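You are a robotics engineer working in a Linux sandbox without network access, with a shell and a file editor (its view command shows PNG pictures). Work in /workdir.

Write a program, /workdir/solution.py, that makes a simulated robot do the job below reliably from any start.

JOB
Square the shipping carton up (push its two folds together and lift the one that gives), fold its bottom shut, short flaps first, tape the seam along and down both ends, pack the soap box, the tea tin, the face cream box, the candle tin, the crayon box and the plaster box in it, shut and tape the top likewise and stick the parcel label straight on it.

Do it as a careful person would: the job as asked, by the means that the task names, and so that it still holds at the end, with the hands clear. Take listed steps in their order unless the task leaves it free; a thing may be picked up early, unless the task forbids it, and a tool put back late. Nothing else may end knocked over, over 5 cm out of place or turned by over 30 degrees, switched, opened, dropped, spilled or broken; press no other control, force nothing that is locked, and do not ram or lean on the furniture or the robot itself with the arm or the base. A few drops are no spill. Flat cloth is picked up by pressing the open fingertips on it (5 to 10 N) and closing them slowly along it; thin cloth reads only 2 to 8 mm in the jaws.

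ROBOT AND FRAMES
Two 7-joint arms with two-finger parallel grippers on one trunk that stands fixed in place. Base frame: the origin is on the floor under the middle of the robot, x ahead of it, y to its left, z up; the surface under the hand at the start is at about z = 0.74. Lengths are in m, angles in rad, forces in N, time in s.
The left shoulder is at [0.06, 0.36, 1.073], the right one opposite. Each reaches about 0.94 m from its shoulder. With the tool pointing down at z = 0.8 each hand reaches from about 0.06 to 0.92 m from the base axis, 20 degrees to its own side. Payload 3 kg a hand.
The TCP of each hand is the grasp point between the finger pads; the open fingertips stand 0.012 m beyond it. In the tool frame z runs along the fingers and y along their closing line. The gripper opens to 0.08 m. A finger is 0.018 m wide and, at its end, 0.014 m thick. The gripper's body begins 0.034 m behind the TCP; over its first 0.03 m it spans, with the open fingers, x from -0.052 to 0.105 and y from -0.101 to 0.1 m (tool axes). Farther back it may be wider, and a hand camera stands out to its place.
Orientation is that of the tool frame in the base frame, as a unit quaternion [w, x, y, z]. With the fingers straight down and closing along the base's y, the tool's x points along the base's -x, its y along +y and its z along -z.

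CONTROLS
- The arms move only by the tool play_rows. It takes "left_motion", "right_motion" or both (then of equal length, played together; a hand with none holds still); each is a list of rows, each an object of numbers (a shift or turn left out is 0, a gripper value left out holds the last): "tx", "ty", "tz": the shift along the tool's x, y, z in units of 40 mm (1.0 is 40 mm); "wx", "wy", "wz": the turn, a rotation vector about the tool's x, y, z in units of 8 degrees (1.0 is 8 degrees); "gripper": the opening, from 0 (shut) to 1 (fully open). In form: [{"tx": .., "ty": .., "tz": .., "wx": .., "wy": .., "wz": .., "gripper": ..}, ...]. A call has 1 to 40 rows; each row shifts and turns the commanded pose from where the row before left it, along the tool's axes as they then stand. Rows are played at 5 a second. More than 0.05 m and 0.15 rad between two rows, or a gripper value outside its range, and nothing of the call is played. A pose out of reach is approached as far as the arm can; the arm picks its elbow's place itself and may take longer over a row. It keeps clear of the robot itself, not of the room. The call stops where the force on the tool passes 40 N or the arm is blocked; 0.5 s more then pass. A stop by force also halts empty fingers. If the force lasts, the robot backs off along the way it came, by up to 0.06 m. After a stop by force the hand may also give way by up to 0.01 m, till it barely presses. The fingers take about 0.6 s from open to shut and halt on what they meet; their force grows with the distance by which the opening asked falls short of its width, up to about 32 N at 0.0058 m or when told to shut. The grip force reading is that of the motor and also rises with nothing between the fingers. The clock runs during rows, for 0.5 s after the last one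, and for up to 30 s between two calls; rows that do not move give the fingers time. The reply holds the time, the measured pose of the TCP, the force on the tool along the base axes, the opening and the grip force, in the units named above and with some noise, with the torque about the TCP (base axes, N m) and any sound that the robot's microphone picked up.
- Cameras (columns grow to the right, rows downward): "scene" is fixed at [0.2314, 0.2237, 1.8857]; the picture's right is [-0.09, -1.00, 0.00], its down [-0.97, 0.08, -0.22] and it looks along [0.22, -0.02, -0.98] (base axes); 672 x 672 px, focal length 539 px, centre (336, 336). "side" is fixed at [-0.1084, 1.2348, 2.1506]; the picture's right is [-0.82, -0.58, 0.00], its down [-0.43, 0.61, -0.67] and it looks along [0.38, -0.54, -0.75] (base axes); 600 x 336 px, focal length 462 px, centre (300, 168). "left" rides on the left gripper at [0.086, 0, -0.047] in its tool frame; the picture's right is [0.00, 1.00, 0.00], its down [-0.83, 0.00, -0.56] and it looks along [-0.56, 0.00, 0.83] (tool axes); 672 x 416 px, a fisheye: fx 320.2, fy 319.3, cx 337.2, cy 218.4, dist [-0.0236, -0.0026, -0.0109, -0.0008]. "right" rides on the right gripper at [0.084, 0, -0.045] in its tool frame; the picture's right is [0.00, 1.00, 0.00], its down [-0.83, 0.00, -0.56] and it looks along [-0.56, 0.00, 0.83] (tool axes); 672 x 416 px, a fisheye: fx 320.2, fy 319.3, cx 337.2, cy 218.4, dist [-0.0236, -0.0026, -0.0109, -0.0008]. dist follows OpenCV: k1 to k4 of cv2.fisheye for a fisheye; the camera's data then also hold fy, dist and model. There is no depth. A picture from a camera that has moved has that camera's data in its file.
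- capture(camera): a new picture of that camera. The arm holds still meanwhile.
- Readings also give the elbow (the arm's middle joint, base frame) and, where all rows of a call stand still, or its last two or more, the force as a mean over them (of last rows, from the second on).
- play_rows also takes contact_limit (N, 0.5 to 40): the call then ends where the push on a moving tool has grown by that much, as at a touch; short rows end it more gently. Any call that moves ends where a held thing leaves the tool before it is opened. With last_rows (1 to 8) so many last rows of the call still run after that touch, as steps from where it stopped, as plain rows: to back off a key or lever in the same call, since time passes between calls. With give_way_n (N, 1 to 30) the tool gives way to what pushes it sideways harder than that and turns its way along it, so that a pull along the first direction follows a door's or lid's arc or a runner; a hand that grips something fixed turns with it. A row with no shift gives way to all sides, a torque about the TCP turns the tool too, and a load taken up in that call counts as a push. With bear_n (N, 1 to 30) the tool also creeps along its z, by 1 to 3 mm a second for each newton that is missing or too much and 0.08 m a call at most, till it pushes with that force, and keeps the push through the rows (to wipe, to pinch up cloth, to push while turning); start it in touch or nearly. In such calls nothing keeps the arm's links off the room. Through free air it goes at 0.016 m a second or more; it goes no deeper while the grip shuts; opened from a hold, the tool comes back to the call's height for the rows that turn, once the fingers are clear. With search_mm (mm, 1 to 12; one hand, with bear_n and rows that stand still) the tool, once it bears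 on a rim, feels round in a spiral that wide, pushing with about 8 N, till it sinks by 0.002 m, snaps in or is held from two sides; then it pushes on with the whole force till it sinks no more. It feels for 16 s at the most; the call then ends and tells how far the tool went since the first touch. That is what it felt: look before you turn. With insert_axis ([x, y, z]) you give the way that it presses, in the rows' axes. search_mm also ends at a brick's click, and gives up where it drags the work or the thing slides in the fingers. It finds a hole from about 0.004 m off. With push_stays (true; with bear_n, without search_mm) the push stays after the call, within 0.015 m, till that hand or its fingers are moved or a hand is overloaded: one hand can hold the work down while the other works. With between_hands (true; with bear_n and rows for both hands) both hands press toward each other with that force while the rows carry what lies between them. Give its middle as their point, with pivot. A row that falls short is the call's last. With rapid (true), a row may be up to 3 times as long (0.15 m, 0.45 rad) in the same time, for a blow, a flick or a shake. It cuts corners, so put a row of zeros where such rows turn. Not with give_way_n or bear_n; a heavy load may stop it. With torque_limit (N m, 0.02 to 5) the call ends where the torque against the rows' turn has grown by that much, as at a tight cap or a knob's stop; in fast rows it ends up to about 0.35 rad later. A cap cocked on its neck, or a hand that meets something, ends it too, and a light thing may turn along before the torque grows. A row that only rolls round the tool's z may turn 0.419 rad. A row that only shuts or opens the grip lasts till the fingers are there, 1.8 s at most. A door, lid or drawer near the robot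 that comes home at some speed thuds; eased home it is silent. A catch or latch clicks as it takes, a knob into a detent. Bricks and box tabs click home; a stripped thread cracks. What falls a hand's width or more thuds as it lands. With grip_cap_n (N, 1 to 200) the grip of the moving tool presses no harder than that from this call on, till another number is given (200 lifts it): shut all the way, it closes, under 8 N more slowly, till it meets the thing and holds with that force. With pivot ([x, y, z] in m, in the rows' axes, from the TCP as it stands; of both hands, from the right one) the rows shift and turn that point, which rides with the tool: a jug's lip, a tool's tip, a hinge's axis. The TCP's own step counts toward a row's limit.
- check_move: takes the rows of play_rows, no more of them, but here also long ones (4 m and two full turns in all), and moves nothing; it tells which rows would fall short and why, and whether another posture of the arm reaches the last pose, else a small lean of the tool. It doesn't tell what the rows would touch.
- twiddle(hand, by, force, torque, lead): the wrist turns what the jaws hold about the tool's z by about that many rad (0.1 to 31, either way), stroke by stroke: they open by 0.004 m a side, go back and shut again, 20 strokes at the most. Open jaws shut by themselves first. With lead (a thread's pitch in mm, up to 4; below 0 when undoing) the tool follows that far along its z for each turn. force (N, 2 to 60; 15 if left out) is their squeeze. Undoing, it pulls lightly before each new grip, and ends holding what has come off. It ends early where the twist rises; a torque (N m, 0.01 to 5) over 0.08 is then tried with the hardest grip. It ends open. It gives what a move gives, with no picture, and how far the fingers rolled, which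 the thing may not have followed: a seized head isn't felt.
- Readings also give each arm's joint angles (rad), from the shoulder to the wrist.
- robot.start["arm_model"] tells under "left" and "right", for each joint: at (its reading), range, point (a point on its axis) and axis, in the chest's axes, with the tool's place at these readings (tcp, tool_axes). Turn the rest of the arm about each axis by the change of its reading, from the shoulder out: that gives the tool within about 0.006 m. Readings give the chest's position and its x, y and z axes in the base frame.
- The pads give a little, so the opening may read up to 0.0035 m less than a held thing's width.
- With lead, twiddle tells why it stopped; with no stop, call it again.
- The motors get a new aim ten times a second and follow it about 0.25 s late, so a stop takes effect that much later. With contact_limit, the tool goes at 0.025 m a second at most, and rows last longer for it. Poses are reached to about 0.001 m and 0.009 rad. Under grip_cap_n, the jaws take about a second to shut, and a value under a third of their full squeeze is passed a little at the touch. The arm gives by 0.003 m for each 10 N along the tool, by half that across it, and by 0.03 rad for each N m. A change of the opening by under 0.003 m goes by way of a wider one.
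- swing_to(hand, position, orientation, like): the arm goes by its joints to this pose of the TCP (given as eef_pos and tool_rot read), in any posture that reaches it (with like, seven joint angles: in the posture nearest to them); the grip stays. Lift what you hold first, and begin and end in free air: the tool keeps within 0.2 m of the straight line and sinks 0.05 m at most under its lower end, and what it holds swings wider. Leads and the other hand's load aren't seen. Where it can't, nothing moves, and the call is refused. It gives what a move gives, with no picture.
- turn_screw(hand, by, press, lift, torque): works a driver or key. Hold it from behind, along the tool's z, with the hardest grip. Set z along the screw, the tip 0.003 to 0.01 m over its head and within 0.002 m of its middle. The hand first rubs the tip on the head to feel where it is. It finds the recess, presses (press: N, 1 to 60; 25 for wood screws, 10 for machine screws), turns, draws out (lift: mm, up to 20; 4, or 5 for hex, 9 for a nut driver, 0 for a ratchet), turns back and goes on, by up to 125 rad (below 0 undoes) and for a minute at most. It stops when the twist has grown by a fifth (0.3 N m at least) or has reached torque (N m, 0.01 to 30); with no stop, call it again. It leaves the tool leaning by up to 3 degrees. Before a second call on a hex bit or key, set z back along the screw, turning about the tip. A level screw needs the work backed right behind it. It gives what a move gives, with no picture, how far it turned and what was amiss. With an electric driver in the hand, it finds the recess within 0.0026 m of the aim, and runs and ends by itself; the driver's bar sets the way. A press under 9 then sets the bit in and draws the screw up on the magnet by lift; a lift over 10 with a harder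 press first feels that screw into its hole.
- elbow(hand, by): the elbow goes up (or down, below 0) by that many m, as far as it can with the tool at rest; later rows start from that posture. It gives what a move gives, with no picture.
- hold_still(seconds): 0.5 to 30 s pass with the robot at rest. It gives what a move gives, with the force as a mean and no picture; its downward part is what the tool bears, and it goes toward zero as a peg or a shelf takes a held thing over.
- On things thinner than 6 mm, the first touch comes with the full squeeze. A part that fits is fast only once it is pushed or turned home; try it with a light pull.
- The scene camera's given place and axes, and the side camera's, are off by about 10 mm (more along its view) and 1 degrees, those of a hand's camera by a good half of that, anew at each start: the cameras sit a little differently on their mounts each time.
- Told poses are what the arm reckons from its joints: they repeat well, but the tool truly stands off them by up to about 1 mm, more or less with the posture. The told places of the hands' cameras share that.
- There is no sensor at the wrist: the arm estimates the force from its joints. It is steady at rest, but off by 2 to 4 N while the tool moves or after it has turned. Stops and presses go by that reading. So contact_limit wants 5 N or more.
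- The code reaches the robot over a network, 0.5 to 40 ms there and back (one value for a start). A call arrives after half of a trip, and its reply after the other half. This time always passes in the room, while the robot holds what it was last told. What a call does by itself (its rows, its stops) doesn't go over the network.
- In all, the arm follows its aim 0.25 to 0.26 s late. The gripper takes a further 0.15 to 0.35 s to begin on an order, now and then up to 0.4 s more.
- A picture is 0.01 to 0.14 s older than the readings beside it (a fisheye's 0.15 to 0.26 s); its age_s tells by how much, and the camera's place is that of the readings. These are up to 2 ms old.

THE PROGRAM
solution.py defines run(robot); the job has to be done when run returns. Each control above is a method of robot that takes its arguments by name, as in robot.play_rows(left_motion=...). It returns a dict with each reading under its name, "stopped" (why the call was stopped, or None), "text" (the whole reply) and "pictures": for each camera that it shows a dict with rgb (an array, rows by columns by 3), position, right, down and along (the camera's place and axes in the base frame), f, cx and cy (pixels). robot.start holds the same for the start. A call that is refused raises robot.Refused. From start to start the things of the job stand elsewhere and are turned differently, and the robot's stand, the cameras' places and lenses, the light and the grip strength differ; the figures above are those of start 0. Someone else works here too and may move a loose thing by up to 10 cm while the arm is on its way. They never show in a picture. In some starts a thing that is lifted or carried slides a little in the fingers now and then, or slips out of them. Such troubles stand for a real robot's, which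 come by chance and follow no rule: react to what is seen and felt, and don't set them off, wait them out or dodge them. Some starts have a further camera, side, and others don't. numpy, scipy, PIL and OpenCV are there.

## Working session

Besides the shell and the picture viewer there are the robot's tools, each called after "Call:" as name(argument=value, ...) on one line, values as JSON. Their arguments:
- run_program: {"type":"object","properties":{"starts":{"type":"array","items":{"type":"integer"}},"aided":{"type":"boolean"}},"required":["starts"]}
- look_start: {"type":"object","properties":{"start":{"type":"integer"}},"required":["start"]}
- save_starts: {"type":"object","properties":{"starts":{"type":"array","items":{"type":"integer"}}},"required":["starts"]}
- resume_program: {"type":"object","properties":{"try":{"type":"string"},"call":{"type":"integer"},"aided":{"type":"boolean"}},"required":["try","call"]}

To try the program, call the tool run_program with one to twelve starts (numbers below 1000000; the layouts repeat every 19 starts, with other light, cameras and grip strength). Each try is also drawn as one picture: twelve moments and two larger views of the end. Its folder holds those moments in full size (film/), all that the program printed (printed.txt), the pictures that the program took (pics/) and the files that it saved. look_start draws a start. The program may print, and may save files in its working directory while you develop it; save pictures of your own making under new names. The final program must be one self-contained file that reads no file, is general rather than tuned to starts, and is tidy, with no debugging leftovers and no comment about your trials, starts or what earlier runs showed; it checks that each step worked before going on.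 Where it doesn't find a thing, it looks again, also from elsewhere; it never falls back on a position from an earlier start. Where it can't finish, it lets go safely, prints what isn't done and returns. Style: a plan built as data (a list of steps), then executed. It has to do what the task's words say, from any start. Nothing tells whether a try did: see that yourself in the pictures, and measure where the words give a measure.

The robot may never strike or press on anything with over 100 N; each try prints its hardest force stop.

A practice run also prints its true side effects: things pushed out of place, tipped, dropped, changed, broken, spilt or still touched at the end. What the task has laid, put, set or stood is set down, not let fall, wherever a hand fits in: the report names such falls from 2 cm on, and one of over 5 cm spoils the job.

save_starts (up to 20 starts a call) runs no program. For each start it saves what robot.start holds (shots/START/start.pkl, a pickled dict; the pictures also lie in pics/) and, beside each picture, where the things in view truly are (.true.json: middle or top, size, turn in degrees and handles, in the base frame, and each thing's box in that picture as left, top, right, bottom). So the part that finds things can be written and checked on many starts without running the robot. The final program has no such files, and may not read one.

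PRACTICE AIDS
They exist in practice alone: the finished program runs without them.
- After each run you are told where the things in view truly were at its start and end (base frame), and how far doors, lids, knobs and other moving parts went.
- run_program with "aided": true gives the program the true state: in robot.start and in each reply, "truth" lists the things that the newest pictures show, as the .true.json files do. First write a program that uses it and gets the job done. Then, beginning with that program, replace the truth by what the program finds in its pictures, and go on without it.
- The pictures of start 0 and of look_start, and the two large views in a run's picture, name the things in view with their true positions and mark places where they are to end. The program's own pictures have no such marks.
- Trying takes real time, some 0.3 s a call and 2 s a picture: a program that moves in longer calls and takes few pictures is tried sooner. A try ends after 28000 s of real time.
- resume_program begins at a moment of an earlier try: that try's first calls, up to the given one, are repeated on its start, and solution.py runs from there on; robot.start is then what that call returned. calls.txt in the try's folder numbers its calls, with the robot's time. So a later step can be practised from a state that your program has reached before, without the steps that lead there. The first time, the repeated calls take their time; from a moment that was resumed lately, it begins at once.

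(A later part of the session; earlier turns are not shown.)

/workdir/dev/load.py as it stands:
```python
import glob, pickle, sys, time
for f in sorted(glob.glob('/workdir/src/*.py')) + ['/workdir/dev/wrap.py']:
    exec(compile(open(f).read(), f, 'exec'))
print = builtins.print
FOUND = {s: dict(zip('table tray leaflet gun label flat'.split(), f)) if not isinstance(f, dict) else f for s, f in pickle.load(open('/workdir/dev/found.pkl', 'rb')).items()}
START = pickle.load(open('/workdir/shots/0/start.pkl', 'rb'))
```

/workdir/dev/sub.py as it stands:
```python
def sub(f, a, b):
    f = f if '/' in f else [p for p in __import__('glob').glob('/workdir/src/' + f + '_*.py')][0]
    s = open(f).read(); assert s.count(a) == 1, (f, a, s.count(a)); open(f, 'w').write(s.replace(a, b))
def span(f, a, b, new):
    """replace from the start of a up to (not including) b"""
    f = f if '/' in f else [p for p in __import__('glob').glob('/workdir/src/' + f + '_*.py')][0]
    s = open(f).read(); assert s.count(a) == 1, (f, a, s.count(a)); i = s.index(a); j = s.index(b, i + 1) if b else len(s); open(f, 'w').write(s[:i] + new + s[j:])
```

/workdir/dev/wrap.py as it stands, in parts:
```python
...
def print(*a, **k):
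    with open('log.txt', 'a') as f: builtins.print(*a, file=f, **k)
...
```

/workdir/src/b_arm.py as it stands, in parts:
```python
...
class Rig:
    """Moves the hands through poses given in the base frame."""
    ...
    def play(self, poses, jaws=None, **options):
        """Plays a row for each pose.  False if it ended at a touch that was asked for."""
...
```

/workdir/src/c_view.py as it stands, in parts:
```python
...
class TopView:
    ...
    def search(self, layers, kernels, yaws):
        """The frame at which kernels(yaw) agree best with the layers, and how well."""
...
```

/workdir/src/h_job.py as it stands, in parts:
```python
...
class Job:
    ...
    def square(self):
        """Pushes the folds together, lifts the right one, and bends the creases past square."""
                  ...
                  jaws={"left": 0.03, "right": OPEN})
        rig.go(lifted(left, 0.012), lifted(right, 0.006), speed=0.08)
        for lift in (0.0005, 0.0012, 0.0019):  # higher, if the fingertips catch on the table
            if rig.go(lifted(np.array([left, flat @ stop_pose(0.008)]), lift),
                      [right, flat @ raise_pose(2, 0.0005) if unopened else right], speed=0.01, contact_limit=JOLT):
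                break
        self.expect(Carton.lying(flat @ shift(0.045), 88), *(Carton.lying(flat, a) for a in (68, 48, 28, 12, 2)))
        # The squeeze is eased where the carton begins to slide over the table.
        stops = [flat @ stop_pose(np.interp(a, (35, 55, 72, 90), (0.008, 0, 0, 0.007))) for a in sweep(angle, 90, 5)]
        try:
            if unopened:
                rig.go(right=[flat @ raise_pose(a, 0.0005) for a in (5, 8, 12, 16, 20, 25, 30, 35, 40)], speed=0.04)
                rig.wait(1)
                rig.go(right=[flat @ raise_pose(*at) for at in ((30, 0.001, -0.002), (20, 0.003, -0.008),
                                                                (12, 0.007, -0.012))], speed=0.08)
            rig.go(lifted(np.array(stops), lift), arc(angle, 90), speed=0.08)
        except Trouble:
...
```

```bash
cd /workdir; python3 - <<'P'
import re,glob
for f in sorted(glob.glob('/workdir/runs/07[0-7]*/log.txt')+glob.glob('/workdir/runs/069*/log.txt')):
    t=open(f).read(); m=re.search(r'== \d square.*?(?=\n==|\Z)',t,re.S)
    if m:
        for l in m[0].split('\n'):
            g=re.search(r'play(1[5-9]|2\d) t=\S+ R\(.*?,.*?,(0.[89].*?)\) (F\(.*?\)).*\|(.*)',l)
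            if g: print(f[14:-8],g[1],g[2],g[3],re.sub(r'[br]w=\d+ ','',g[4])[:56]); break
P
dev/lg 077_start68 3 3 | cut -c1-140; dev/lg 072_start63 3 3 | cut -c1-140
```

```text
069_start54 18 0.874 F(5,-11,7)  lw=41 
069_start55 18 0.873 F(2,-9,7)  lw=41 
069_start56 18 0.874 F(2,-11,6)  lw=41 
069_start65 18 0.873 F(-1,-10,8)  lw=41 
069_start66 18 0.873 F(-1,-13,7)  lw=41 
069_start67 18 0.874 F(2,-15,9)  lw=42 
070_start54 18 0.873 F(3,-13,8)  lw=41 
070_start55 18 0.873 F(1,-9,5)  lw=41 
070_start68 18 0.873 F(-0,-12,8)  lw=41 
070_start69 18 0.873 F(2,-14,6)  lw=41 
070_start70 18 0.874 F(-2,-12,6)  lw=41 
070_start71 18 0.873 F(-1,-13,6)  lw=41 
070_start72 18 0.873 F(-3,-14,7)  lw=41 
071_start55 18 0.874 F(3,-10,6)  lw=41 
071_start58 18 0.873 F(-2,-14,7)  lw=41 
071_start59 18 0.873 F(-3,-11,4)  lw=41 
071_start60 18 0.873 F(1,-10,3)  lw=41 C=568,56,742,-80,0 
071_start64 18 0.873 F(-2,-14,7)  lw=41 
071_start67 18 0.872 F(-1,-14,8)  lw=41 
072_start56 18 0.872 F(-1,-10,9)  lw=41 
072_start57 18 0.872 F(-2,-15,10)  lw=41 
072_start59 18 0.873 F(-2,-11,3)  lw=41 
072_start60 18 0.873 F(1,-12,5)  lw=41 C=570,56,742,-80,0 
072_start63 18 0.873 F(-2,-12,9)  lw=41 
072_start68 18 0.874 F(-1,-12,5)  lw=41 
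072_start71 18 0.873 F(-3,-14,6)  lw=41 
073_start68 18 0.874 F(0,-12,7)  lw=41 
074_start68 18 0.874 F(-1,-12,7)  lw=41 
075_start68 18 0.874 F(-1,-11,6)  lw=41 
077_start68 18 0.874 F(-1,-13,6)  lw=41 
--- 077_start68
== 3 square the carton up (call 32,cpu 1,14:47)
WAY right .15 swings 0
WAY left .04 swings 1 [-1. -.1 .9 2.4 .4 .8 -1.9] [-1. .6 .7 2.4 -.5 .4 -1.5]
 #33 play5 t=60.4 R(.532,.027,.798) F(-0,-2,-2) o80.0 | C=530,286,742,-90,0 
 #34 play1 t=61.3 L(.529,.385,1.013) F(-0,-0,-1) o30.2 | 
 #35 swin t=63.1 L(.530,.430,.823) F(-1,-0,-1) o30.2 | 
 #36 play1 t=63.9 L(.530,.430,.784) F(-1,-0,-1) o30.2 | 
 #37 play2 t=64.8 L(.530,.431,.765) F(-1,-1,-2) o30.2 R(.531,.026,.774) F(1,0,-1) o80.0 | 
 #38 play15 t=68.4 L(.531,.417,.755) F(0,11,1) o30.2 R(.533,.035,.766) F(1,-13,1) o80.0 | 
 #39 play18 t=72.5 R(.534,.077,.874) F(-1,-13,6) o80.0 | lw=41 
 #41 play8 t=76.2 R(.532,.028,.791) F(1,-0,0) o80.0 | lw=10 C=530,281,742,-90,0 
 #42 play18 t=80.3 L(.531,.418,.756) F(0,12,6) o30.2 R(.532,.187,.930) F(-0,-5,18) o80.0 | lw=99 C=531,243,742,-90,0 
 #43 play3 t=81.5 L(.529,.471,.853) F(-0,0,1) o30.2 | 
 #44 play3 t=82.8 L(.599,.490,.964) F(0,0,2) o30.2 | 
 #45 play8 t=85.0 R(.531,.279,.885) F(-0,-4,5) o80.0 | lw=135 
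 #46 play2 t=86.3 R(.532,.286,.885) F(-1,1,1) o80.0 | C=531,248,742,-90,0 STOP stopped in row 2 (right hand): the force on the tool changed 
 #48 play13 t=94.0 R(.531,.158,.980) F(-1,2,-2) o80.0 | lw=91 C=529,240,742,-89,0 
 #49 play11 t=96.7 L(.437,.382,1.069) F(2,1,2) o30.2 R(.430,.102,1.065) F(-2,0,-1) o80.0 | 
 #52 play1 t=99.6 L(.437,.382,1.068) F(2,1,1) o30.2 R(.430,.103,1.068) F(-2,-2,-4) o80.0 | 
CARTON (.478,.239,-89) sk 0 [0 0 0 0] moved [3. 1.] err [-1. -1.] 0 0 0
--- 072_start63
== 3 square the carton up (call 32,cpu 25,13:32)
WAY right .40 swings 0
WAY left .04 swings 1 [-.2 -.3 .4 2.7 .4 .8 -1.7] [-.6 .3 .6 2.7 -.1 .1 -1.5]
 #33 play5 t=62.0 R(.457,-.093,.798) F(2,-2,2) o79.9 | 
 #34 play1 t=62.8 L(.449,.265,1.013) F(1,-3,-1) o29.9 | 
 #35 swin t=64.5 L(.450,.310,.823) F(2,-2,0) o29.9 | 
 #36 play1 t=65.3 L(.451,.311,.783) F(1,-3,-1) o29.9 | 
 #37 play2 t=66.3 L(.451,.311,.765) F(0,-4,1) o29.9 R(.456,-.093,.773) F(3,-2,1) o79.9 | 
 #38 play15 t=69.8 L(.451,.297,.754) F(1,15,-2) o29.9 R(.457,-.085,.766) F(0,-14,0) o80.1 | 
 #39 play18 t=73.9 R(.458,-.043,.873) F(-2,-12,9) o79.9 | lw=41 
 #41 play8 t=77.7 R(.457,-.092,.790) F(-0,-0,2) o79.9 | lw=11 C=452,161,742,-89,0 
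 #42 play18 t=81.9 R(.455,.066,.917) F(-1,-4,1) o79.9 | lw=107 C=453,104,744,-89,0 
 #43 play3 t=83.0 L(.450,.351,.852) F(0,-0,-4) o29.9 | lw=101 C=453,124,742,-89,0 
 #44 play3 t=84.3 L(.519,.371,.964) F(1,-1,-2) o29.9 | 
 #45 play8 t=86.4 R(.454,.160,.882) F(-2,-0,2) o79.9 | lw=130 C=453,145,742,-89,0 
 #46 play2 t=87.7 R(.454,.171,.872) F(-1,-5,8) o79.9 | lw=135 C=454,148,742,-89,0 
 #48 play13 t=95.4 R(.456,.038,.981) F(-0,1,-2) o79.9 | lw=89 
 #49 play8 t=97.5 L(.406,.278,1.068) F(2,-0,-2) o29.9 R(.353,-.016,1.066) F(0,2,-3) o79.9 | 
CARTON (.401,.145,-89) sk 1 [0 0 0 0] moved [24. 0.] err [-1. 1.] 0 -1 0
```

```bash
cd /workdir; python3 - <<'P'
import re,glob
for f in sorted(glob.glob('/workdir/runs/07[0-7]*/log.txt')+glob.glob('/workdir/runs/06[3-9]*/log.txt')):
    t=open(f).read(); m=re.search(r'== \d square.*?(?=\n==|\Z)',t,re.S)
    if m:
        G=[g for l in m[0].split('\n') for g in [re.search(r'play(1[5-9]|2\d) t=\S+ R\(.*?,.*?,(0.[89].*?)\) (F\(.*?\)).*\|(.*)',l)] if g]
        if len(G)>1: g=G[1]; print(f[14:-8],g[1],g[2],g[3],re.sub(r'[br]w=\d+ ','',g[4])[:56])
P
grep -n "def anchor" -A8 src/b_arm.py | head -12
```

```text
063_start38 18 0.929 F(-2,-4,18)  lw=102 C=452,198,742,-96,0 
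063_start40 18 0.931 F(1,-8,20)  lw=93 C=603,-17,742,-94,0 
063_start41 18 0.918 F(2,-6,-1)  lw=107 C=567,-16,744,-80,0 
064_start42 18 0.931 F(-0,-7,20)  lw=96 C=597,137,742,-91,0 
064_start43 18 0.918 F(-1,-5,0)  lw=107 C=564,203,744,-94,0 
064_start45 18 0.917 F(1,-5,1)  lw=108 C=470,98,743,-84,0 
067_start46 18 0.930 F(-2,-4,20)  lw=100 C=526,117,742,-94,0 
067_start47 18 0.918 F(0,-5,0)  lw=107 C=470,177,744,-83,0 
067_start48 18 0.928 F(-0,-4,18)  lw=102 C=520,60,742,-88,0 
067_start49 18 0.918 F(-2,-5,-0)  lw=107 C=533,219,744,-89,0 
068_start50 18 0.928 F(-2,-2,17)  lw=102 C=556,139,742,-95,0 
068_start51 18 0.930 F(2,-4,17)  lw=99 C=567,174,742,-94,0 
068_start52 18 0.918 F(-1,-5,-0)  lw=107 C=551,181,744,-99,0 
068_start53 18 0.918 F(3,-6,-2)  lw=108 C=536,101,744,-75,0 
069_start54 18 0.929 F(1,-2,19)  lw=101 C=461,110,742,-74,0 
069_start55 18 0.931 F(4,-9,23)  lw=93 C=605,103,742,-89,0 
069_start56 18 0.919 F(-0,-6,-2)  lw=107 C=449,204,743,-65,0 
069_start65 18 0.930 F(-1,-0,19)  lw=100 C=524,116,742,-94,0 
069_start66 18 0.917 F(0,-4,-2)  lw=107 C=470,178,744,-84,0 
069_start67 18 0.927 F(-1,-6,16)  lw=103 C=484,55,742,-85,0 
070_start54 18 0.916 F(1,-6,0)  lw=108 C=495,107,743,-80,0 
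070_start55 18 0.928 F(-0,-2,16)  lw=102 C=600,84,742,-89,0 
070_start68 18 0.918 F(0,-8,-2)  lw=107 C=533,218,743,-90,0 
070_start69 18 0.928 F(2,-4,16)  lw=103 C=553,137,742,-95,0 
070_start70 18 0.931 F(0,-4,18)  lw=98 C=576,184,742,-93,0 
070_start71 18 0.918 F(-1,-6,-1)  lw=108 C=552,183,744,-99,0 
070_start72 18 0.929 F(-1,-3,16)  lw=101 C=526,116,742,-93,0 
071_start55 18 0.918 F(2,-4,1)  lw=107 C=588,67,744,-83,0 
071_start58 18 0.918 F(-1,-4,-1)  lw=107 C=447,143,743,-98,0 
071_start59 18 0.919 F(-0,-6,0)  lw=107 C=601,-49,745,-94,0 
071_start60 18 0.918 F(0,-5,-1)  lw=107 C=578,-5,744,-80,0 
071_start64 18 0.918 F(0,-7,-1)  lw=108 C=471,100,744,-85,0 
071_start67 18 0.927 F(-2,-2,16)  lw=103 C=517,48,742,-88,0 
072_start56 18 0.931 F(0,-6,22)  lw=95 C=538,184,742,-84,0 
072_start57 18 0.928 F(-3,-4,18)  lw=103 C=452,204,742,-96,0 
072_start59 18 0.931 F(-0,-12,21)  lw=93 C=605,-18,742,-93,0 
072_start60 18 0.930 F(-1,-5,20)  lw=98 C=578,14,742,-80,0 
072_start63 18 0.917 F(-1,-4,1)  lw=107 C=453,104,744,-89,0 
072_start68 18 0.902 F(1,-1,-1)  lw=61 C=531,284,742,-89,0 STOP stopped in row 14 (left 
072_start71 18 0.930 F(-0,-4,17)  lw=98 C=556,204,742,-99,0 
074_start68 23 0.902 F(1,-0,0)  lw=61 C=531,283,742,-90,0 STOP stopped in row 23 (left 
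307:    def anchor(self, hand):
308-        """Aims where the hand is.  Rows only shift the robot's own aim; a swing on the spot sets it as well."""
309-        posture, = self.joints(hand)
310-        free = apart(self.tool(hand), self.aim[hand])[0] < 0.01 and self.arms[hand].margin(posture) > 0.03
311-        self.aim[hand] = self.tool(hand)
312-        if free:
313-            self.swing_to(hand, self.aim[hand], posture)
314-
315-    def ways(self, paths):
```

```bash
cd /workdir; python3 - <<'P'
exec(open('/workdir/dev/sub.py').read())
sub('h','np.interp(a, (35, 55, 72, 90), (0.008, 0, 0, 0.007))','np.interp(a, (35, 55), (0.008, 0))')
P
timeout 500 python3 dev/dry.py -w 3 2>&1 | tail -4; cat runs/078_start1012/printed.txt runs/078_start1007/printed.txt | cut -c1-170; ./build dev/wrap.py dev/aid.py dev/exe.py
```

```text
    way left [944] strain 0.03 SWING [-0.7  -0.62  0.98  2.5   0.94  0.99 -1.33] [ 0.61  0.21 -0.09  1.89  0.14  1.04 -1.52]
    way right [970] strain 0.06 SWING [-0.77 -0.55  1.55  2.66 -0.39  0.1  -3.3 ] [ 0.48 -0.42 -0.03  2.52  0.24  0.78 -0.75]
    way left [974] strain 0.04  [ 0.86  0.48 -0.24  1.95  0.16  0.73 -1.18] [ 0.88  0.52 -0.23  1.9   0.16  0.75 -1.14]
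3 total t=614 swings=13 calls=417 edge 0.45 work (0.564,0.034,-8)
Trouble in the step 'start the tape on the bottom's far end': stopped in row 6 (right hand): the arm was blocked (forearm on something outside); the commanded pose is now
Trouble in the step 'check the bottom's tape': no tape is seen on the far end
Trouble in the step 'start the tape on the bottom's far end': stopped in row 10 (right hand): the held thing left the tool; the commanded pose is now the measured one
Trouble in the step 'pack the tea tin': stopped in row 2 (left hand): the held thing left the tool; the commanded pose is now the measured one
The parcel is packed, taped and labelled.
Trouble in the step 'pack the plaster box': the plaster box is not between the fingers
Trouble in the step 'pack the plaster box': stopped (right hand): the arm was blocked; the commanded pose is now the measured one
Trouble in the step 'pack the plaster box': stopped (right hand): the force on the tool passed its limit at 40 N (the readings are from after the stop); the commanded pos
Trouble in the step 'check the label': the label is not to be seen
Trouble in the step 'check the label': the label is not to be seen
Trouble in the step 'check the label': the label is not to be seen
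Trouble in the step 'check the label': the label is not to be seen
Trouble in the step 'check the label': the label is not to be seen
Trouble in the step 'check the label': the label is not to be seen
Not done: check the label
2779 solution.py
```

Call:
run_program(starts=[1007,1009,1010,1011,1012,1013,1014,68], aided=true)

```text
start 1007: the program ran to its end; ended at 1076 s after 645 calls; force stops 2, the hardest at 40 N; side effects: none; picture: runs/082_start1007/film.png
truly, at the start (base frame, m): soap box middle [0.54, 0.597, 0.758], turned 8.0 degrees; shipping carton inside top [0.435, 0.255, 0.828], turned -110.0 degrees; tea tin middle [0.64, 0.606, 0.765], turned 25.0 degrees; face cream box middle [0.739, 0.616, 0.765], turned 1.0 degrees; candle tin middle [0.548, 0.511, 0.761], turned -30.0 degrees; crayon box middle [0.648, 0.521, 0.754], turned 3.0 degrees; plaster box middle [0.747, 0.53, 0.757], turned 9.0 degrees; parcel label middle [0.479, -0.321, 0.815], turned -106.0 degrees; shipping carton back top flap middle [0.508, 0.048, 0.752], turned to 0.0 degrees (shut 90.0, open 0.0); shipping carton back wall middle [0.419, 0.08, 0.752], turned to 178.0 degrees (shut 90.0, open 0.0); blue tape gun middle [0.472, -0.166, 0.769], turned 3.0 degrees; shipping carton back bottom flap middle [0.331, 0.111, 0.752], turned to 0.0 degrees (shut 90.0, open 0.0); shipping carton front top flap middle [0.565, 0.208, 0.742], turned to 0.0 degrees (shut 90.0, open 0.0); shipping carton left bottom flap middle [0.404, 0.303, 0.749], turned to 0.0 degrees (shut 90.0, open 0.0); shipping carton left top flap middle [0.573, 0.242, 0.749], turned to 0.0 degrees (shut 90.0, open 0.0); shipping carton left wall middle [0.488, 0.273, 0.749], turned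 to 2.0 degrees (shut 90.0, open 0.0)
truly, at the end (base frame, m): shipping carton middle [0.37, 0.226, 0.792], turned 14.0 degrees; soap box middle [0.475, 0.124, 0.761], turned 103.0 degrees; tea tin middle [0.462, 0.204, 0.768], turned 31.0 degrees; face cream box middle [0.293, 0.163, 0.768], turned -2.0 degrees; candle tin middle [0.378, 0.179, 0.76], turned -32.0 degrees; crayon box middle [0.309, 0.084, 0.757], turned -77.0 degrees; plaster box middle [0.395, 0.102, 0.756], turned -78.0 degrees; parcel label middle [0.394, 0.103, 0.845], turned -76.0 degrees; shipping carton front top flap middle [0.38, 0.184, 0.843], turned to 90.1 degrees (shut 90.0, open 0.0); shipping carton left top flap middle [0.314, 0.124, 0.839], turned to 89.9 degrees (shut 90.0, open 0.0); shipping carton back top flap middle [0.402, 0.099, 0.843], turned to 90.1 degrees (shut 90.0, open 0.0); shipping carton right top flap middle [0.468, 0.16, 0.839], turned to 89.9 degrees (shut 90.0, open 0.0); shipping carton left wall middle [0.273, 0.113, 0.792], turned to 89.3 degrees (shut 90.0, open 0.0); shipping carton back wall middle [0.412, 0.057, 0.792], turned to 90.7 degrees (shut 90.0, open 0.0); shipping carton right wall middle [0.51, 0.17, 0.792], turned to 89.3 degrees (shut 90.0, open 0.0); shipping carton left bottom flap middle [0.314, 0.124, 0.745], turned to 89.7 degrees (shut 90.0, open 0.0)
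truly, parts that move: shipping carton back top flap turns from 90 (shut) to 0 (open) degrees: 0 at the start, -86.4 to 90.3 on the way, 90.1 at the end; shipping carton back wall turns from 90 (shut) to 0 (open) degrees: 178 at the start, 45 to 178 on the way, 90.7 at the end; shipping carton back bottom flap turns from 90 (shut) to 0 (open) degrees: 0 at the start, -1.3 to 90.3 on the way, 90 at the end; shipping carton front top flap turns from 90 (shut) to 0 (open) degrees: 0 at the start, -87.1 to 90.3 on the way, 90.1 at the end; shipping carton left bottom flap turns from 90 (shut) to 0 (open) degrees: 0 at the start, 0 to 126.1 on the way, 89.7 at the end; shipping carton left top flap turns from 90 (shut) to 0 (open) degrees: 0 at the start, -90 to 116 on the way, 89.9 at the end; shipping carton left wall turns from 90 (shut) to 0 (open) degrees: 2 at the start, 2 to 135 on the way, 89.3 at the end; shipping carton front bottom flap turns from 90 (shut) to 0 (open) degrees: 0 at the start, -1.7 to 90.3 on the way, 90 at the end
trouble 30 #425 start_tape:2213>reach:514 stopped (right hand): the held thing left the tool; the commanded pose
trouble 29 #434 take_gun:2168>see_gun:2062 the tape gun does not lie in its place
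trouble 28 #494 see_seam:2037 a long flap is still open
trouble 27 #504 fold_long:2023>go:484 stopped in row 4 (right hand): the force on the tool passed its limit 
trouble 27 #514 fold_long:2023>go:484 stopped in row 4 (right hand): the force on the tool passed its limit 
flaws [] left 0

start 1009: the program ran to its end; ended at 1057 s after 637 calls; force stops 0; side effects: none; picture: runs/082_start1009/film.png
truly, at the start (base frame, m): shipping carton middle [0.635, 0.011, 0.742], turned -85.0 degrees; soap box middle [0.483, 0.234, 0.758], turned 100.0 degrees; shipping carton inside top [0.591, 0.006, 0.828], turned -85.0 degrees; tea tin middle [0.471, 0.333, 0.765], turned 117.0 degrees; face cream box middle [0.459, 0.432, 0.765], turned 93.0 degrees; candle tin middle [0.568, 0.244, 0.761], turned 62.0 degrees; crayon box middle [0.557, 0.343, 0.754], turned 95.0 degrees; plaster box middle [0.545, 0.443, 0.757], turned 101.0 degrees; parcel label middle [0.625, -0.524, 0.815], turned -88.0 degrees; shipping carton back bottom flap middle [0.558, -0.167, 0.752], turned to 0.0 degrees (shut 90.0, open 0.0); shipping carton back wall middle [0.651, -0.159, 0.752], turned to 178.0 degrees (shut 90.0, open 0.0); picking tray middle [0.514, 0.338, 0.747], turned 97.0 degrees; shipping carton back top flap middle [0.745, -0.15, 0.752], turned to 0.0 degrees (shut 90.0, open 0.0); blue tape gun middle [0.617, -0.361, 0.769], turned -4.0 degrees; shipping carton front bottom flap middle [0.542, 0.002, 0.742], turned to 0.0 degrees (shut 90.0, open 0.0); shipping carton left bottom flap middle [0.542, 0.037, 0.749], turned to 0.0 degrees (shut 90.0, open 0.0)
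truly, at the end (base frame, m): shipping carton middle [0.544, 0.11, 0.792], turned -4.0 degrees; soap box middle [0.622, -0.022, 0.761], turned 85.0 degrees; shipping carton inside top [0.537, 0.023, 0.748], turned -4.0 degrees; tea tin middle [0.63, 0.058, 0.768], turned 117.0 degrees; face cream box middle [0.453, 0.07, 0.768], turned 72.0 degrees; candle tin middle [0.54, 0.056, 0.76], turned -47.0 degrees; crayon box middle [0.447, -0.009, 0.757], turned 85.0 degrees; plaster box middle [0.536, -0.017, 0.756], turned 86.0 degrees; parcel label middle [0.523, -0.019, 0.845], turned -94.0 degrees; shipping carton back top flap middle [0.536, -0.021, 0.843], turned to 90.1 degrees (shut 90.0, open 0.0); shipping carton front top flap middle [0.541, 0.066, 0.843], turned to 90.1 degrees (shut 90.0, open 0.0); shipping carton left top flap middle [0.46, 0.029, 0.839], turned to 89.9 degrees (shut 90.0, open 0.0); shipping carton back wall middle [0.533, -0.064, 0.792], turned to 90.8 degrees (shut 90.0, open 0.0); shipping carton left wall middle [0.417, 0.032, 0.792], turned to 89.2 degrees (shut 90.0, open 0.0); shipping carton right top flap middle [0.617, 0.016, 0.839], turned to 89.9 degrees (shut 90.0, open 0.0); shipping carton back bottom flap middle [0.536, -0.021, 0.742], turned to 90.0 degrees (shut 90.0, open 0.0)
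truly, parts that move: shipping carton back bottom flap turns from 90 (shut) to 0 (open) degrees: 0 at the start, -1.4 to 90.3 on the way, 90 at the end; shipping carton back wall turns from 90 (shut) to 0 (open) degrees: 178 at the start, 45 to 178 on the way, 90.8 at the end; shipping carton back top flap turns from 90 (shut) to 0 (open) degrees: 0 at the start, -86.7 to 90.3 on the way, 90.1 at the end; shipping carton front bottom flap turns from 90 (shut) to 0 (open) degrees: 0 at the start, -1.7 to 90.3 on the way, 90 at the end; shipping carton left bottom flap turns from 90 (shut) to 0 (open) degrees: 0 at the start, 0 to 124.8 on the way, 89.7 at the end; shipping carton left wall turns from 90 (shut) to 0 (open) degrees: 2 at the start, 2 to 135 on the way, 89.2 at the end; shipping carton left top flap turns from 90 (shut) to 0 (open) degrees: 0 at the start, -89.7 to 116.9 on the way, 89.9 at the end; shipping carton front top flap turns from 90 (shut) to 0 (open) degrees: 0 at the start, -87.1 to 90.3 on the way, 90.1 at the end
trouble 10 #105 start_tape:2213>reach:514 stopped in row 13 (right hand): the held thing left the tool; the comm
trouble 9 #116 take_gun:2168>see_gun:2062 the tape gun does not lie in its place
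trouble 8 #178 see_seam:2037 a long flap is still open
trouble 28 #495 see_seam:2039 the carton has slid out of the tape gun's reach
flaws [] left 0

start 1010: the program ran to its end; ended at 986 s after 614 calls; force stops 0; side effects: none; picture: runs/082_start1010/film.png
truly, at the start (base frame, m): shipping carton middle [0.599, 0.059, 0.742], turned -82.0 degrees; soap box middle [0.561, 0.328, 0.758], turned 59.0 degrees; shipping carton inside top [0.555, 0.053, 0.828], turned -82.0 degrees; tea tin middle [0.617, 0.41, 0.765], turned 76.0 degrees; face cream box middle [0.674, 0.493, 0.765], turned 52.0 degrees; candle tin middle [0.632, 0.279, 0.761], turned 21.0 degrees; crayon box middle [0.688, 0.362, 0.754], turned 54.0 degrees; plaster box middle [0.745, 0.445, 0.757], turned 60.0 degrees; parcel label middle [0.691, -0.48, 0.815], turned -80.0 degrees; shipping carton back bottom flap middle [0.53, -0.123, 0.752], turned to 0.0 degrees (shut 90.0, open 0.0); shipping carton back wall middle [0.623, -0.109, 0.752], turned to 178.0 degrees (shut 90.0, open 0.0); shipping carton right bottom flap middle [0.539, -0.157, 0.745], turned to -0.0 degrees (shut 90.0, open 0.0); shipping carton right wall middle [0.628, -0.144, 0.745], turned to 2.0 degrees (shut 90.0, open 0.0); shipping carton back top flap middle [0.716, -0.096, 0.752], turned to 0.0 degrees (shut 90.0, open 0.0); blue tape gun middle [0.673, -0.297, 0.769], turned 11.0 degrees; shipping carton front bottom flap middle [0.506, 0.046, 0.742], turned to 0.0 degrees (shut 90.0, open 0.0)
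truly, at the end (base frame, m): shipping carton middle [0.577, 0.117, 0.792], turned -8.0 degrees; soap box middle [0.646, -0.02, 0.761], turned 82.0 degrees; shipping carton inside top [0.566, 0.031, 0.748], turned -8.0 degrees; tea tin middle [0.658, 0.057, 0.768], turned 91.0 degrees; face cream box middle [0.482, 0.081, 0.768], turned 68.0 degrees; candle tin middle [0.57, 0.066, 0.76], turned 118.0 degrees; crayon box middle [0.474, 0.0, 0.757], turned 88.0 degrees; plaster box middle [0.56, -0.008, 0.756], turned -97.0 degrees; parcel label middle [0.548, -0.007, 0.845], turned -96.0 degrees; shipping carton back top flap middle [0.561, -0.013, 0.843], turned to 90.1 degrees (shut 90.0, open 0.0); shipping carton front top flap middle [0.571, 0.074, 0.843], turned to 90.1 degrees (shut 90.0, open 0.0); shipping carton left top flap middle [0.488, 0.041, 0.839], turned to 89.9 degrees (shut 90.0, open 0.0); shipping carton back wall middle [0.556, -0.055, 0.792], turned to 90.5 degrees (shut 90.0, open 0.0); shipping carton left wall middle [0.446, 0.047, 0.792], turned to 89.5 degrees (shut 90.0, open 0.0); shipping carton right top flap middle [0.644, 0.02, 0.839], turned to 89.9 degrees (shut 90.0, open 0.0); shipping carton back bottom flap middle [0.561, -0.013, 0.742], turned to 90.0 degrees (shut 90.0, open 0.0)
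truly, parts that move: shipping carton back bottom flap turns from 90 (shut) to 0 (open) degrees: 0 at the start, -1 to 90.3 on the way, 90 at the end; shipping carton back wall turns from 90 (shut) to 0 (open) degrees: 178 at the start, 45 to 178 on the way, 90.5 at the end; shipping carton right bottom flap turns from 90 (shut) to 0 (open) degrees: -0 at the start, -0 to 128.8 on the way, 89.7 at the end; shipping carton right wall turns from 90 (shut) to 0 (open) degrees: 2 at the start, 2 to 135 on the way, 89.5 at the end; shipping carton back top flap turns from 90 (shut) to 0 (open) degrees: 0 at the start, -86.1 to 90.3 on the way, 90.1 at the end; shipping carton front bottom flap turns from 90 (shut) to 0 (open) degrees: 0 at the start, -1.2 to 90.3 on the way, 90 at the end; shipping carton left bottom flap turns from 90 (shut) to 0 (open) degrees: 0 at the start, 0 to 126.1 on the way, 89.7 at the end; shipping carton left wall turns from 90 (shut) to 0 (open) degrees: 2 at the start, 2 to 90.9 on the way, 89.5 at the end
trouble 23 #332 pack:2434>stow:2390 stopped in row 2 (left hand): the held thing left the tool; the comman
trouble 23 #376 pack:2434>stow:2390 stopped in row 2 (left hand): the held thing left the tool; the comman
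trouble 35 #562 offer_label:2484>lower_label:2473 an arm does not get to its work
flaws [] left 0

start 1011: the program ran to its end; ended at 683 s after 424 calls; force stops 0; side effects: none; picture: runs/082_start1011/film.png
truly, at the start (base frame, m): shipping carton middle [0.602, 0.168, 0.742], turned -97.0 degrees; soap box middle [0.665, 0.491, 0.758], turned 11.0 degrees; shipping carton inside top [0.558, 0.173, 0.828], turned -97.0 degrees; tea tin middle [0.764, 0.504, 0.765], turned 28.0 degrees; face cream box middle [0.863, 0.518, 0.765], turned 4.0 degrees; candle tin middle [0.677, 0.405, 0.761], turned -27.0 degrees; crayon box middle [0.776, 0.419, 0.754], turned 6.0 degrees; plaster box middle [0.875, 0.433, 0.757], turned 12.0 degrees; parcel label middle [0.722, -0.429, 0.815], turned -79.0 degrees; shipping carton back bottom flap middle [0.488, 0.01, 0.752], turned to 0.0 degrees (shut 90.0, open 0.0); shipping carton back wall middle [0.582, -0.001, 0.752], turned to 178.0 degrees (shut 90.0, open 0.0); shipping carton left bottom flap middle [0.517, 0.213, 0.749], turned to 0.0 degrees (shut 90.0, open 0.0); shipping carton front bottom flap middle [0.509, 0.179, 0.742], turned to 0.0 degrees (shut 90.0, open 0.0); shipping carton back top flap middle [0.675, -0.012, 0.752], turned to 0.0 degrees (shut 90.0, open 0.0); shipping carton left wall middle [0.606, 0.203, 0.749], turned to 2.0 degrees (shut 90.0, open 0.0); shipping carton front top flap middle [0.695, 0.156, 0.742], turned to 0.0 degrees (shut 90.0, open 0.0)
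truly, at the end (base frame, m): shipping carton middle [0.582, 0.114, 0.792], turned -7.0 degrees; soap box middle [0.641, -0.021, 0.761], turned 82.0 degrees; shipping carton inside top [0.572, 0.028, 0.748], turned -7.0 degrees; tea tin middle [0.663, 0.055, 0.768], turned 38.0 degrees; face cream box middle [0.488, 0.077, 0.768], turned 69.0 degrees; candle tin middle [0.576, 0.064, 0.761], turned -34.0 degrees; crayon box middle [0.48, 0.003, 0.757], turned 84.0 degrees; plaster box middle [0.567, -0.011, 0.756], turned -97.0 degrees; parcel label middle [0.722, -0.429, 0.815], turned -79.0 degrees; shipping carton right top flap middle [0.726, 0.011, 0.869], turned to -47.1 degrees (shut 90.0, open 0.0); shipping carton left top flap middle [0.421, 0.045, 0.868], turned to -47.6 degrees (shut 90.0, open 0.0); shipping carton right wall middle [0.695, 0.014, 0.792], turned to 88.7 degrees (shut 90.0, open 0.0); shipping carton left wall middle [0.453, 0.042, 0.792], turned to 88.7 degrees (shut 90.0, open 0.0); carton leaflet middle [0.986, 0.102, 0.873], turned -82.0 degrees; shipping carton right bottom flap middle [0.652, 0.018, 0.745], turned to 89.8 degrees (shut 90.0, open 0.0); shipping carton left bottom flap middle [0.496, 0.038, 0.745], turned to 89.8 degrees (shut 90.0, open 0.0)
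truly, parts that move: shipping carton back bottom flap turns from 90 (shut) to 0 (open) degrees: 0 at the start, -1.4 to 90.3 on the way, 90 at the end; shipping carton back wall turns from 90 (shut) to 0 (open) degrees: 178 at the start, 45 to 178 on the way, 91.3 at the end; shipping carton left bottom flap turns from 90 (shut) to 0 (open) degrees: 0 at the start, 0 to 124.3 on the way, 89.8 at the end; shipping carton front bottom flap turns from 90 (shut) to 0 (open) degrees: 0 at the start, -1.9 to 90.3 on the way, 90.1 at the end; shipping carton back top flap turns from 90 (shut) to 0 (open) degrees: 0 at the start, -86.5 to 0.8 on the way, -45.4 at the end; shipping carton left wall turns from 90 (shut) to 0 (open) degrees: 2 at the start, 2 to 135 on the way, 88.7 at the end; shipping carton front top flap turns from 90 (shut) to 0 (open) degrees: 0 at the start, -85.9 to 1.4 on the way, -45 at the end; shipping carton left top flap turns from 90 (shut) to 0 (open) degrees: 0 at the start, -90.7 to 0 on the way, -47.6 at the end
trouble 24 #346 gather:1998>bend:1986 the right arm finds no clear way
trouble 24 #356 gather:1998>bend:1986 the right arm finds no clear way
trouble 24 #375 gather:1998>bend:1986 an arm does not get to its work
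trouble 24 #388 gather:1998>bend:1986 the right arm finds no clear way
trouble 24 #407 gather:1998>bend:1986 an arm does not get to its work
trouble 24 #423 gather:1998>bend:1986 the right arm finds no clear way
flaws [] left 15

start 1012: the program ran to its end; ended at 1180 s after 699 calls; force stops 3, the hardest at 40 N; side effects: none; picture: runs/082_start1012/film.png
truly, at the start (base frame, m): shipping carton middle [0.583, 0.26, 0.742], turned -90.0 degrees; soap box middle [0.706, 0.693, 0.758], turned -45.0 degrees; shipping carton inside top [0.538, 0.26, 0.828], turned -90.0 degrees; tea tin middle [0.773, 0.619, 0.765], turned -28.0 degrees; face cream box middle [0.84, 0.545, 0.765], turned -52.0 degrees; candle tin middle [0.642, 0.635, 0.761], turned -83.0 degrees; crayon box middle [0.709, 0.561, 0.754], turned -50.0 degrees; plaster box middle [0.776, 0.487, 0.757], turned -44.0 degrees; parcel label middle [0.632, -0.28, 0.815], turned -90.0 degrees; shipping carton back wall middle [0.583, 0.09, 0.752], turned to 178.0 degrees (shut 90.0, open 0.0); shipping carton back bottom flap middle [0.489, 0.09, 0.752], turned to 0.0 degrees (shut 90.0, open 0.0); blue tape gun middle [0.598, -0.125, 0.769], turned 0.0 degrees; shipping carton back top flap middle [0.677, 0.09, 0.752], turned to 0.0 degrees (shut 90.0, open 0.0); shipping carton left bottom flap middle [0.493, 0.295, 0.749], turned to 0.0 degrees (shut 90.0, open 0.0); shipping carton front bottom flap middle [0.489, 0.26, 0.742], turned to 0.0 degrees (shut 90.0, open 0.0); shipping carton left wall middle [0.583, 0.295, 0.749], turned to 2.0 degrees (shut 90.0, open 0.0)
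truly, at the end (base frame, m): shipping carton middle [0.511, 0.171, 0.792], turned 3.0 degrees; soap box middle [0.602, 0.051, 0.761], turned -88.0 degrees; shipping carton inside top [0.515, 0.085, 0.748], turned 3.0 degrees; tea tin middle [0.603, 0.131, 0.768], turned -17.0 degrees; face cream box middle [0.424, 0.122, 0.768], turned -12.0 degrees; candle tin middle [0.513, 0.122, 0.76], turned -80.0 degrees; crayon box middle [0.428, 0.041, 0.757], turned -84.0 degrees; plaster box middle [0.517, 0.047, 0.756], turned -88.0 degrees; parcel label middle [0.508, 0.044, 0.845], turned -87.0 degrees; shipping carton back top flap middle [0.519, 0.041, 0.843], turned to 90.1 degrees (shut 90.0, open 0.0); shipping carton front top flap middle [0.513, 0.128, 0.843], turned to 90.1 degrees (shut 90.0, open 0.0); shipping carton left top flap middle [0.438, 0.082, 0.839], turned to 89.8 degrees (shut 90.0, open 0.0); shipping carton back wall middle [0.521, -0.002, 0.792], turned to 90.8 degrees (shut 90.0, open 0.0); shipping carton left wall middle [0.395, 0.079, 0.792], turned to 89.2 degrees (shut 90.0, open 0.0); shipping carton right top flap middle [0.595, 0.088, 0.839], turned to 89.8 degrees (shut 90.0, open 0.0); shipping carton left bottom flap middle [0.438, 0.082, 0.745], turned to 89.7 degrees (shut 90.0, open 0.0)
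truly, parts that move: shipping carton back wall turns from 90 (shut) to 0 (open) degrees: 178 at the start, 45 to 178 on the way, 90.8 at the end; shipping carton back bottom flap turns from 90 (shut) to 0 (open) degrees: 0 at the start, -0.9 to 90.3 on the way, 90 at the end; shipping carton back top flap turns from 90 (shut) to 0 (open) degrees: 0 at the start, -86.3 to 90.3 on the way, 90.1 at the end; shipping carton left bottom flap turns from 90 (shut) to 0 (open) degrees: 0 at the start, 0 to 128.1 on the way, 89.7 at the end; shipping carton front bottom flap turns from 90 (shut) to 0 (open) degrees: 0 at the start, -1.5 to 90.3 on the way, 90 at the end; shipping carton left wall turns from 90 (shut) to 0 (open) degrees: 2 at the start, 2 to 135 on the way, 89.2 at the end; shipping carton left top flap turns from 90 (shut) to 0 (open) degrees: 0 at the start, -89.6 to 115.3 on the way, 89.8 at the end; shipping carton right bottom flap turns from 90 (shut) to 0 (open) degrees: -0 at the start, -0 to 123.7 on the way, 89.7 at the end
trouble 13 #154 check_tape:2289 no tape is seen on the near end
trouble 27 #448 fold_long:2023>go:484 stopped in row 5 (right hand): the force on the tool passed its limit 
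trouble 27 #462 fold_long:2023>go:484 stopped in row 5 (right hand): the force on the tool passed its limit 
trouble 30 #498 start_tape:2213>reach:514 stopped in row 1 (left hand): the force on the tool passed its limit a
trouble 33 #559 check_tape:2289 no tape is seen on the near end and far end
flaws [] left 0

start 1013: the program ran to its end; ended at 980 s after 615 calls; force stops 0; side effects: none; picture: runs/082_start1013/film.png
truly, at the start (base frame, m): shipping carton middle [0.483, 0.16, 0.742], turned -90.0 degrees; soap box middle [0.446, 0.473, 0.758], turned 41.0 degrees; shipping carton inside top [0.438, 0.16, 0.828], turned -90.0 degrees; tea tin middle [0.525, 0.534, 0.765], turned 58.0 degrees; face cream box middle [0.604, 0.595, 0.765], turned 34.0 degrees; candle tin middle [0.498, 0.405, 0.761], turned 3.0 degrees; crayon box middle [0.577, 0.466, 0.754], turned 36.0 degrees; plaster box middle [0.656, 0.527, 0.757], turned 42.0 degrees; parcel label middle [0.532, -0.38, 0.815], turned -90.0 degrees; shipping carton back wall middle [0.483, -0.01, 0.752], turned to 178.0 degrees (shut 90.0, open 0.0); picking tray middle [0.551, 0.5, 0.747], turned 38.0 degrees; shipping carton back bottom flap middle [0.389, -0.01, 0.752], turned to 0.0 degrees (shut 90.0, open 0.0); shipping carton back top flap middle [0.577, -0.01, 0.752], turned to 0.0 degrees (shut 90.0, open 0.0); shipping carton left wall middle [0.483, 0.195, 0.749], turned to 2.0 degrees (shut 90.0, open 0.0); shipping carton right wall middle [0.483, -0.045, 0.745], turned to 2.0 degrees (shut 90.0, open 0.0); shipping carton front bottom flap middle [0.389, 0.16, 0.742], turned to 0.0 degrees (shut 90.0, open 0.0)
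truly, at the end (base frame, m): shipping carton middle [0.406, 0.241, 0.792], turned 10.0 degrees; soap box middle [0.51, 0.133, 0.761], turned 100.0 degrees; shipping carton inside top [0.421, 0.155, 0.748], turned 10.0 degrees; tea tin middle [0.505, 0.207, 0.768], turned 55.0 degrees; face cream box middle [0.33, 0.177, 0.768], turned -4.0 degrees; candle tin middle [0.415, 0.19, 0.76], turned -92.0 degrees; crayon box middle [0.343, 0.102, 0.757], turned 100.0 degrees; plaster box middle [0.427, 0.117, 0.756], turned 100.0 degrees; parcel label middle [0.426, 0.118, 0.845], turned -79.0 degrees; shipping carton front top flap middle [0.413, 0.198, 0.843], turned to 90.1 degrees (shut 90.0, open 0.0); shipping carton left top flap middle [0.346, 0.143, 0.839], turned to 89.9 degrees (shut 90.0, open 0.0); shipping carton back top flap middle [0.434, 0.113, 0.843], turned to 90.2 degrees (shut 90.0, open 0.0); shipping carton right top flap middle [0.501, 0.169, 0.839], turned to 89.9 degrees (shut 90.0, open 0.0); shipping carton back wall middle [0.442, 0.071, 0.792], turned to 91.8 degrees (shut 90.0, open 0.0); shipping carton left wall middle [0.304, 0.134, 0.792], turned to 88.2 degrees (shut 90.0, open 0.0); shipping carton right wall middle [0.544, 0.178, 0.792], turned to 88.2 degrees (shut 90.0, open 0.0)
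truly, parts that move: shipping carton back wall turns from 90 (shut) to 0 (open) degrees: 178 at the start, 45 to 178 on the way, 91.8 at the end; shipping carton back bottom flap turns from 90 (shut) to 0 (open) degrees: 0 at the start, -1.1 to 90.3 on the way, 90 at the end; shipping carton back top flap turns from 90 (shut) to 0 (open) degrees: 0 at the start, -86.2 to 90.3 on the way, 90.2 at the end; shipping carton left wall turns from 90 (shut) to 0 (open) degrees: 2 at the start, 2 to 95.6 on the way, 88.2 at the end; shipping carton right wall turns from 90 (shut) to 0 (open) degrees: 2 at the start, 2 to 135 on the way, 88.2 at the end; shipping carton front bottom flap turns from 90 (shut) to 0 (open) degrees: 0 at the start, -2.5 to 90.3 on the way, 90 at the end; shipping carton right bottom flap turns from 90 (shut) to 0 (open) degrees: -0 at the start, -0 to 126.1 on the way, 89.7 at the end; shipping carton front top flap turns from 90 (shut) to 0 (open) degrees: 0 at the start, -88.2 to 90.3 on the way, 90.1 at the end
trouble 20 #270 pack:2434>stow:2390 the face cream box is not between the fingers
trouble 20 #313 pack:2434>stow:2390 stopped in row 2 (left hand): the held thing left the tool; the comman
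flaws [] left 0

start 1014: the program ran to its end; ended at 1749 s after 1317 calls; force stops 12, the hardest at 47 N; side effects: none; picture: runs/082_start1014/film.png
truly, at the start (base frame, m): shipping carton middle [0.531, 0.157, 0.742], turned -74.0 degrees; soap box middle [0.704, 0.499, 0.758], turned -141.0 degrees; shipping carton inside top [0.488, 0.145, 0.828], turned -74.0 degrees; tea tin middle [0.623, 0.44, 0.765], turned -124.0 degrees; face cream box middle [0.543, 0.381, 0.765], turned -148.0 degrees; candle tin middle [0.653, 0.569, 0.761], turned -179.0 degrees; crayon box middle [0.573, 0.51, 0.754], turned -146.0 degrees; plaster box middle [0.492, 0.451, 0.757], turned -140.0 degrees; parcel label middle [0.61, -0.374, 0.815], turned -102.0 degrees; shipping carton back top flap middle [0.667, 0.018, 0.752], turned to 0.0 degrees (shut 90.0, open 0.0); carton leaflet middle [0.846, -0.057, 0.873], turned -93.0 degrees; shipping carton back wall middle [0.577, -0.007, 0.752], turned to 178.0 degrees (shut 90.0, open 0.0); shipping carton back bottom flap middle [0.486, -0.032, 0.752], turned to 0.0 degrees (shut 90.0, open 0.0); shipping carton right bottom flap middle [0.5, -0.065, 0.745], turned to -0.0 degrees (shut 90.0, open 0.0); shipping carton front top flap middle [0.621, 0.182, 0.742], turned to 0.0 degrees (shut 90.0, open 0.0); blue tape gun middle [0.542, -0.2, 0.769], turned 1.0 degrees
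truly, at the end (base frame, m): shipping carton middle [0.396, 0.216, 0.876], turned -169.0 degrees; soap box middle [0.704, 0.499, 0.758], turned -141.0 degrees; shipping carton inside top [0.412, 0.131, 0.921], turned -169.0 degrees; tea tin middle [0.623, 0.44, 0.765], turned -124.0 degrees; face cream box middle [0.543, 0.381, 0.765], turned -148.0 degrees; candle tin middle [0.653, 0.569, 0.761], turned -179.0 degrees; crayon box middle [0.573, 0.51, 0.754], turned -146.0 degrees; plaster box middle [0.492, 0.451, 0.757], turned -140.0 degrees; parcel label middle [0.61, -0.374, 0.815], turned -102.0 degrees; shipping carton front bottom flap middle [0.402, 0.182, 0.953], turned to 52.9 degrees (shut 90.0, open 0.0); shipping carton back bottom flap middle [0.421, 0.079, 0.953], turned to 52.9 degrees (shut 90.0, open 0.0); shipping carton left bottom flap middle [0.489, 0.145, 0.925], turned to 87.7 degrees (shut 90.0, open 0.0); shipping carton back wall middle [0.427, 0.045, 0.876], turned to 90.3 degrees (shut 90.0, open 0.0); shipping carton right bottom flap middle [0.334, 0.116, 0.925], turned to 87.7 degrees (shut 90.0, open 0.0); shipping carton left wall middle [0.531, 0.153, 0.876], turned to 89.7 degrees (shut 90.0, open 0.0); shipping carton front top flap middle [0.396, 0.215, 0.783], turned to 0.7 degrees (shut 90.0, open 0.0)
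truly, parts that move: shipping carton back top flap turns from 90 (shut) to 0 (open) degrees: 0 at the start, 0 to 3 on the way, 3 at the end; shipping carton back wall turns from 90 (shut) to 0 (open) degrees: 178 at the start, 45 to 178 on the way, 90.3 at the end; shipping carton back bottom flap turns from 90 (shut) to 0 (open) degrees: 0 at the start, -1.2 to 90.3 on the way, 52.9 at the end; shipping carton right bottom flap turns from 90 (shut) to 0 (open) degrees: -0 at the start, -0 to 124.3 on the way, 87.7 at the end; shipping carton front top flap turns from 90 (shut) to 0 (open) degrees: 0 at the start, -1.2 to 1.5 on the way, 0.7 at the end; shipping carton front bottom flap turns from 90 (shut) to 0 (open) degrees: 0 at the start, 0 to 90.3 on the way, 52.9 at the end; shipping carton left wall turns from 90 (shut) to 0 (open) degrees: 2 at the start, 2 to 101.3 on the way, 89.7 at the end; shipping carton left top flap turns from 90 (shut) to 0 (open) degrees: 0 at the start, 0 to 1.4 on the way, 1.4 at the end
trouble 3 #34 square:1835>go:484 stopped in row 2 (right hand): the force on the tool passed its limit 
trouble 3 #57 square:1849>go:484 stopped in row 18 (right hand): the force on the tool passed its limit
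trouble 7 #118 fold_long:2017>go:484 stopped in row 6 (left hand): the force on the tool passed its limit a
trouble 10 #152 start_tape:2215>go:484 stopped in row 8 (right hand): the held thing left the tool; the comma
trouble 9 #163 take_gun:2168>see_gun:2062 the tape gun does not lie in its place
trouble 8 #1182 see_seam:2037 a long flap is still open
trouble 9 #1206 take_gun:2168>see_gun:2062 the tape gun does not lie in its place
trouble 8 #1219 see_seam:2037 a long flap is still open
flaws [] left 31

start 68: the program ran to its end; ended at 879 s after 531 calls; force stops 0; side effects: none; picture: runs/082_start68/film.png
truly, at the start (base frame, m): shipping carton middle [0.617, 0.268, 0.742], turned -90.0 degrees; soap box middle [0.74, 0.682, 0.758], turned -112.0 degrees; shipping carton inside top [0.573, 0.267, 0.828], turned -90.0 degrees; tea tin middle [0.698, 0.591, 0.765], turned -95.0 degrees; face cream box middle [0.656, 0.5, 0.765], turned -119.0 degrees; candle tin middle [0.662, 0.718, 0.761], turned -150.0 degrees; crayon box middle [0.62, 0.627, 0.754], turned -117.0 degrees; plaster box middle [0.578, 0.536, 0.757], turned -111.0 degrees; parcel label middle [0.598, -0.27, 0.815], turned -105.0 degrees; shipping carton back bottom flap middle [0.525, 0.097, 0.752], turned to 0.0 degrees (shut 90.0, open 0.0); picking tray middle [0.659, 0.609, 0.747], turned -115.0 degrees; shipping carton left bottom flap middle [0.527, 0.302, 0.749], turned to 0.0 degrees (shut 90.0, open 0.0); blue tape gun middle [0.578, -0.095, 0.769], turned -2.0 degrees; shipping carton back wall middle [0.618, 0.098, 0.752], turned to 178.0 degrees (shut 90.0, open 0.0); shipping carton front bottom flap middle [0.523, 0.267, 0.742], turned to 0.0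 degrees (shut 90.0, open 0.0); shipping carton left wall middle [0.617, 0.303, 0.749], turned to 2.0 degrees (shut 90.0, open 0.0)
truly, at the end (base frame, m): shipping carton middle [0.475, 0.188, 0.792], turned 4.0 degrees; soap box middle [0.569, 0.07, 0.761], turned -87.0 degrees; shipping carton inside top [0.481, 0.102, 0.748], turned 4.0 degrees; tea tin middle [0.564, 0.148, 0.768], turned -83.0 degrees; face cream box middle [0.39, 0.137, 0.768], turned -101.0 degrees; candle tin middle [0.477, 0.137, 0.76], turned -149.0 degrees; crayon box middle [0.395, 0.058, 0.757], turned -87.0 degrees; plaster box middle [0.482, 0.062, 0.756], turned -87.0 degrees; parcel label middle [0.476, 0.062, 0.845], turned -86.0 degrees; shipping carton front top flap middle [0.478, 0.145, 0.843], turned to 90.1 degrees (shut 90.0, open 0.0); shipping carton back top flap middle [0.486, 0.058, 0.843], turned to 90.1 degrees (shut 90.0, open 0.0); shipping carton left top flap middle [0.403, 0.097, 0.839], turned to 89.9 degrees (shut 90.0, open 0.0); shipping carton back wall middle [0.488, 0.015, 0.792], turned to 90.7 degrees (shut 90.0, open 0.0); shipping carton left wall middle [0.36, 0.094, 0.792], turned to 89.3 degrees (shut 90.0, open 0.0); shipping carton right top flap middle [0.56, 0.106, 0.839], turned to 89.9 degrees (shut 90.0, open 0.0); shipping carton left bottom flap middle [0.403, 0.097, 0.745], turned to 89.7 degrees (shut 90.0, open 0.0)
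truly, parts that move: shipping carton back bottom flap turns from 90 (shut) to 0 (open) degrees: 0 at the start, -1.4 to 90.3 on the way, 90 at the end; shipping carton left bottom flap turns from 90 (shut) to 0 (open) degrees: 0 at the start, 0 to 126.9 on the way, 89.7 at the end; shipping carton back wall turns from 90 (shut) to 0 (open) degrees: 178 at the start, 45 to 178 on the way, 90.7 at the end; shipping carton front bottom flap turns from 90 (shut) to 0 (open) degrees: 0 at the start, -1 to 90.3 on the way, 90 at the end; shipping carton left wall turns from 90 (shut) to 0 (open) degrees: 2 at the start, 2 to 135 on the way, 89.3 at the end; shipping carton back top flap turns from 90 (shut) to 0 (open) degrees: 0 at the start, -86.6 to 90.3 on the way, 90.1 at the end; shipping carton left top flap turns from 90 (shut) to 0 (open) degrees: 0 at the start, -89.9 to 114.8 on the way, 89.9 at the end; shipping carton right bottom flap turns from 90 (shut) to 0 (open) degrees: -0 at the start, -0 to 123.7 on the way, 89.7 at the end
flaws [] left 0
```

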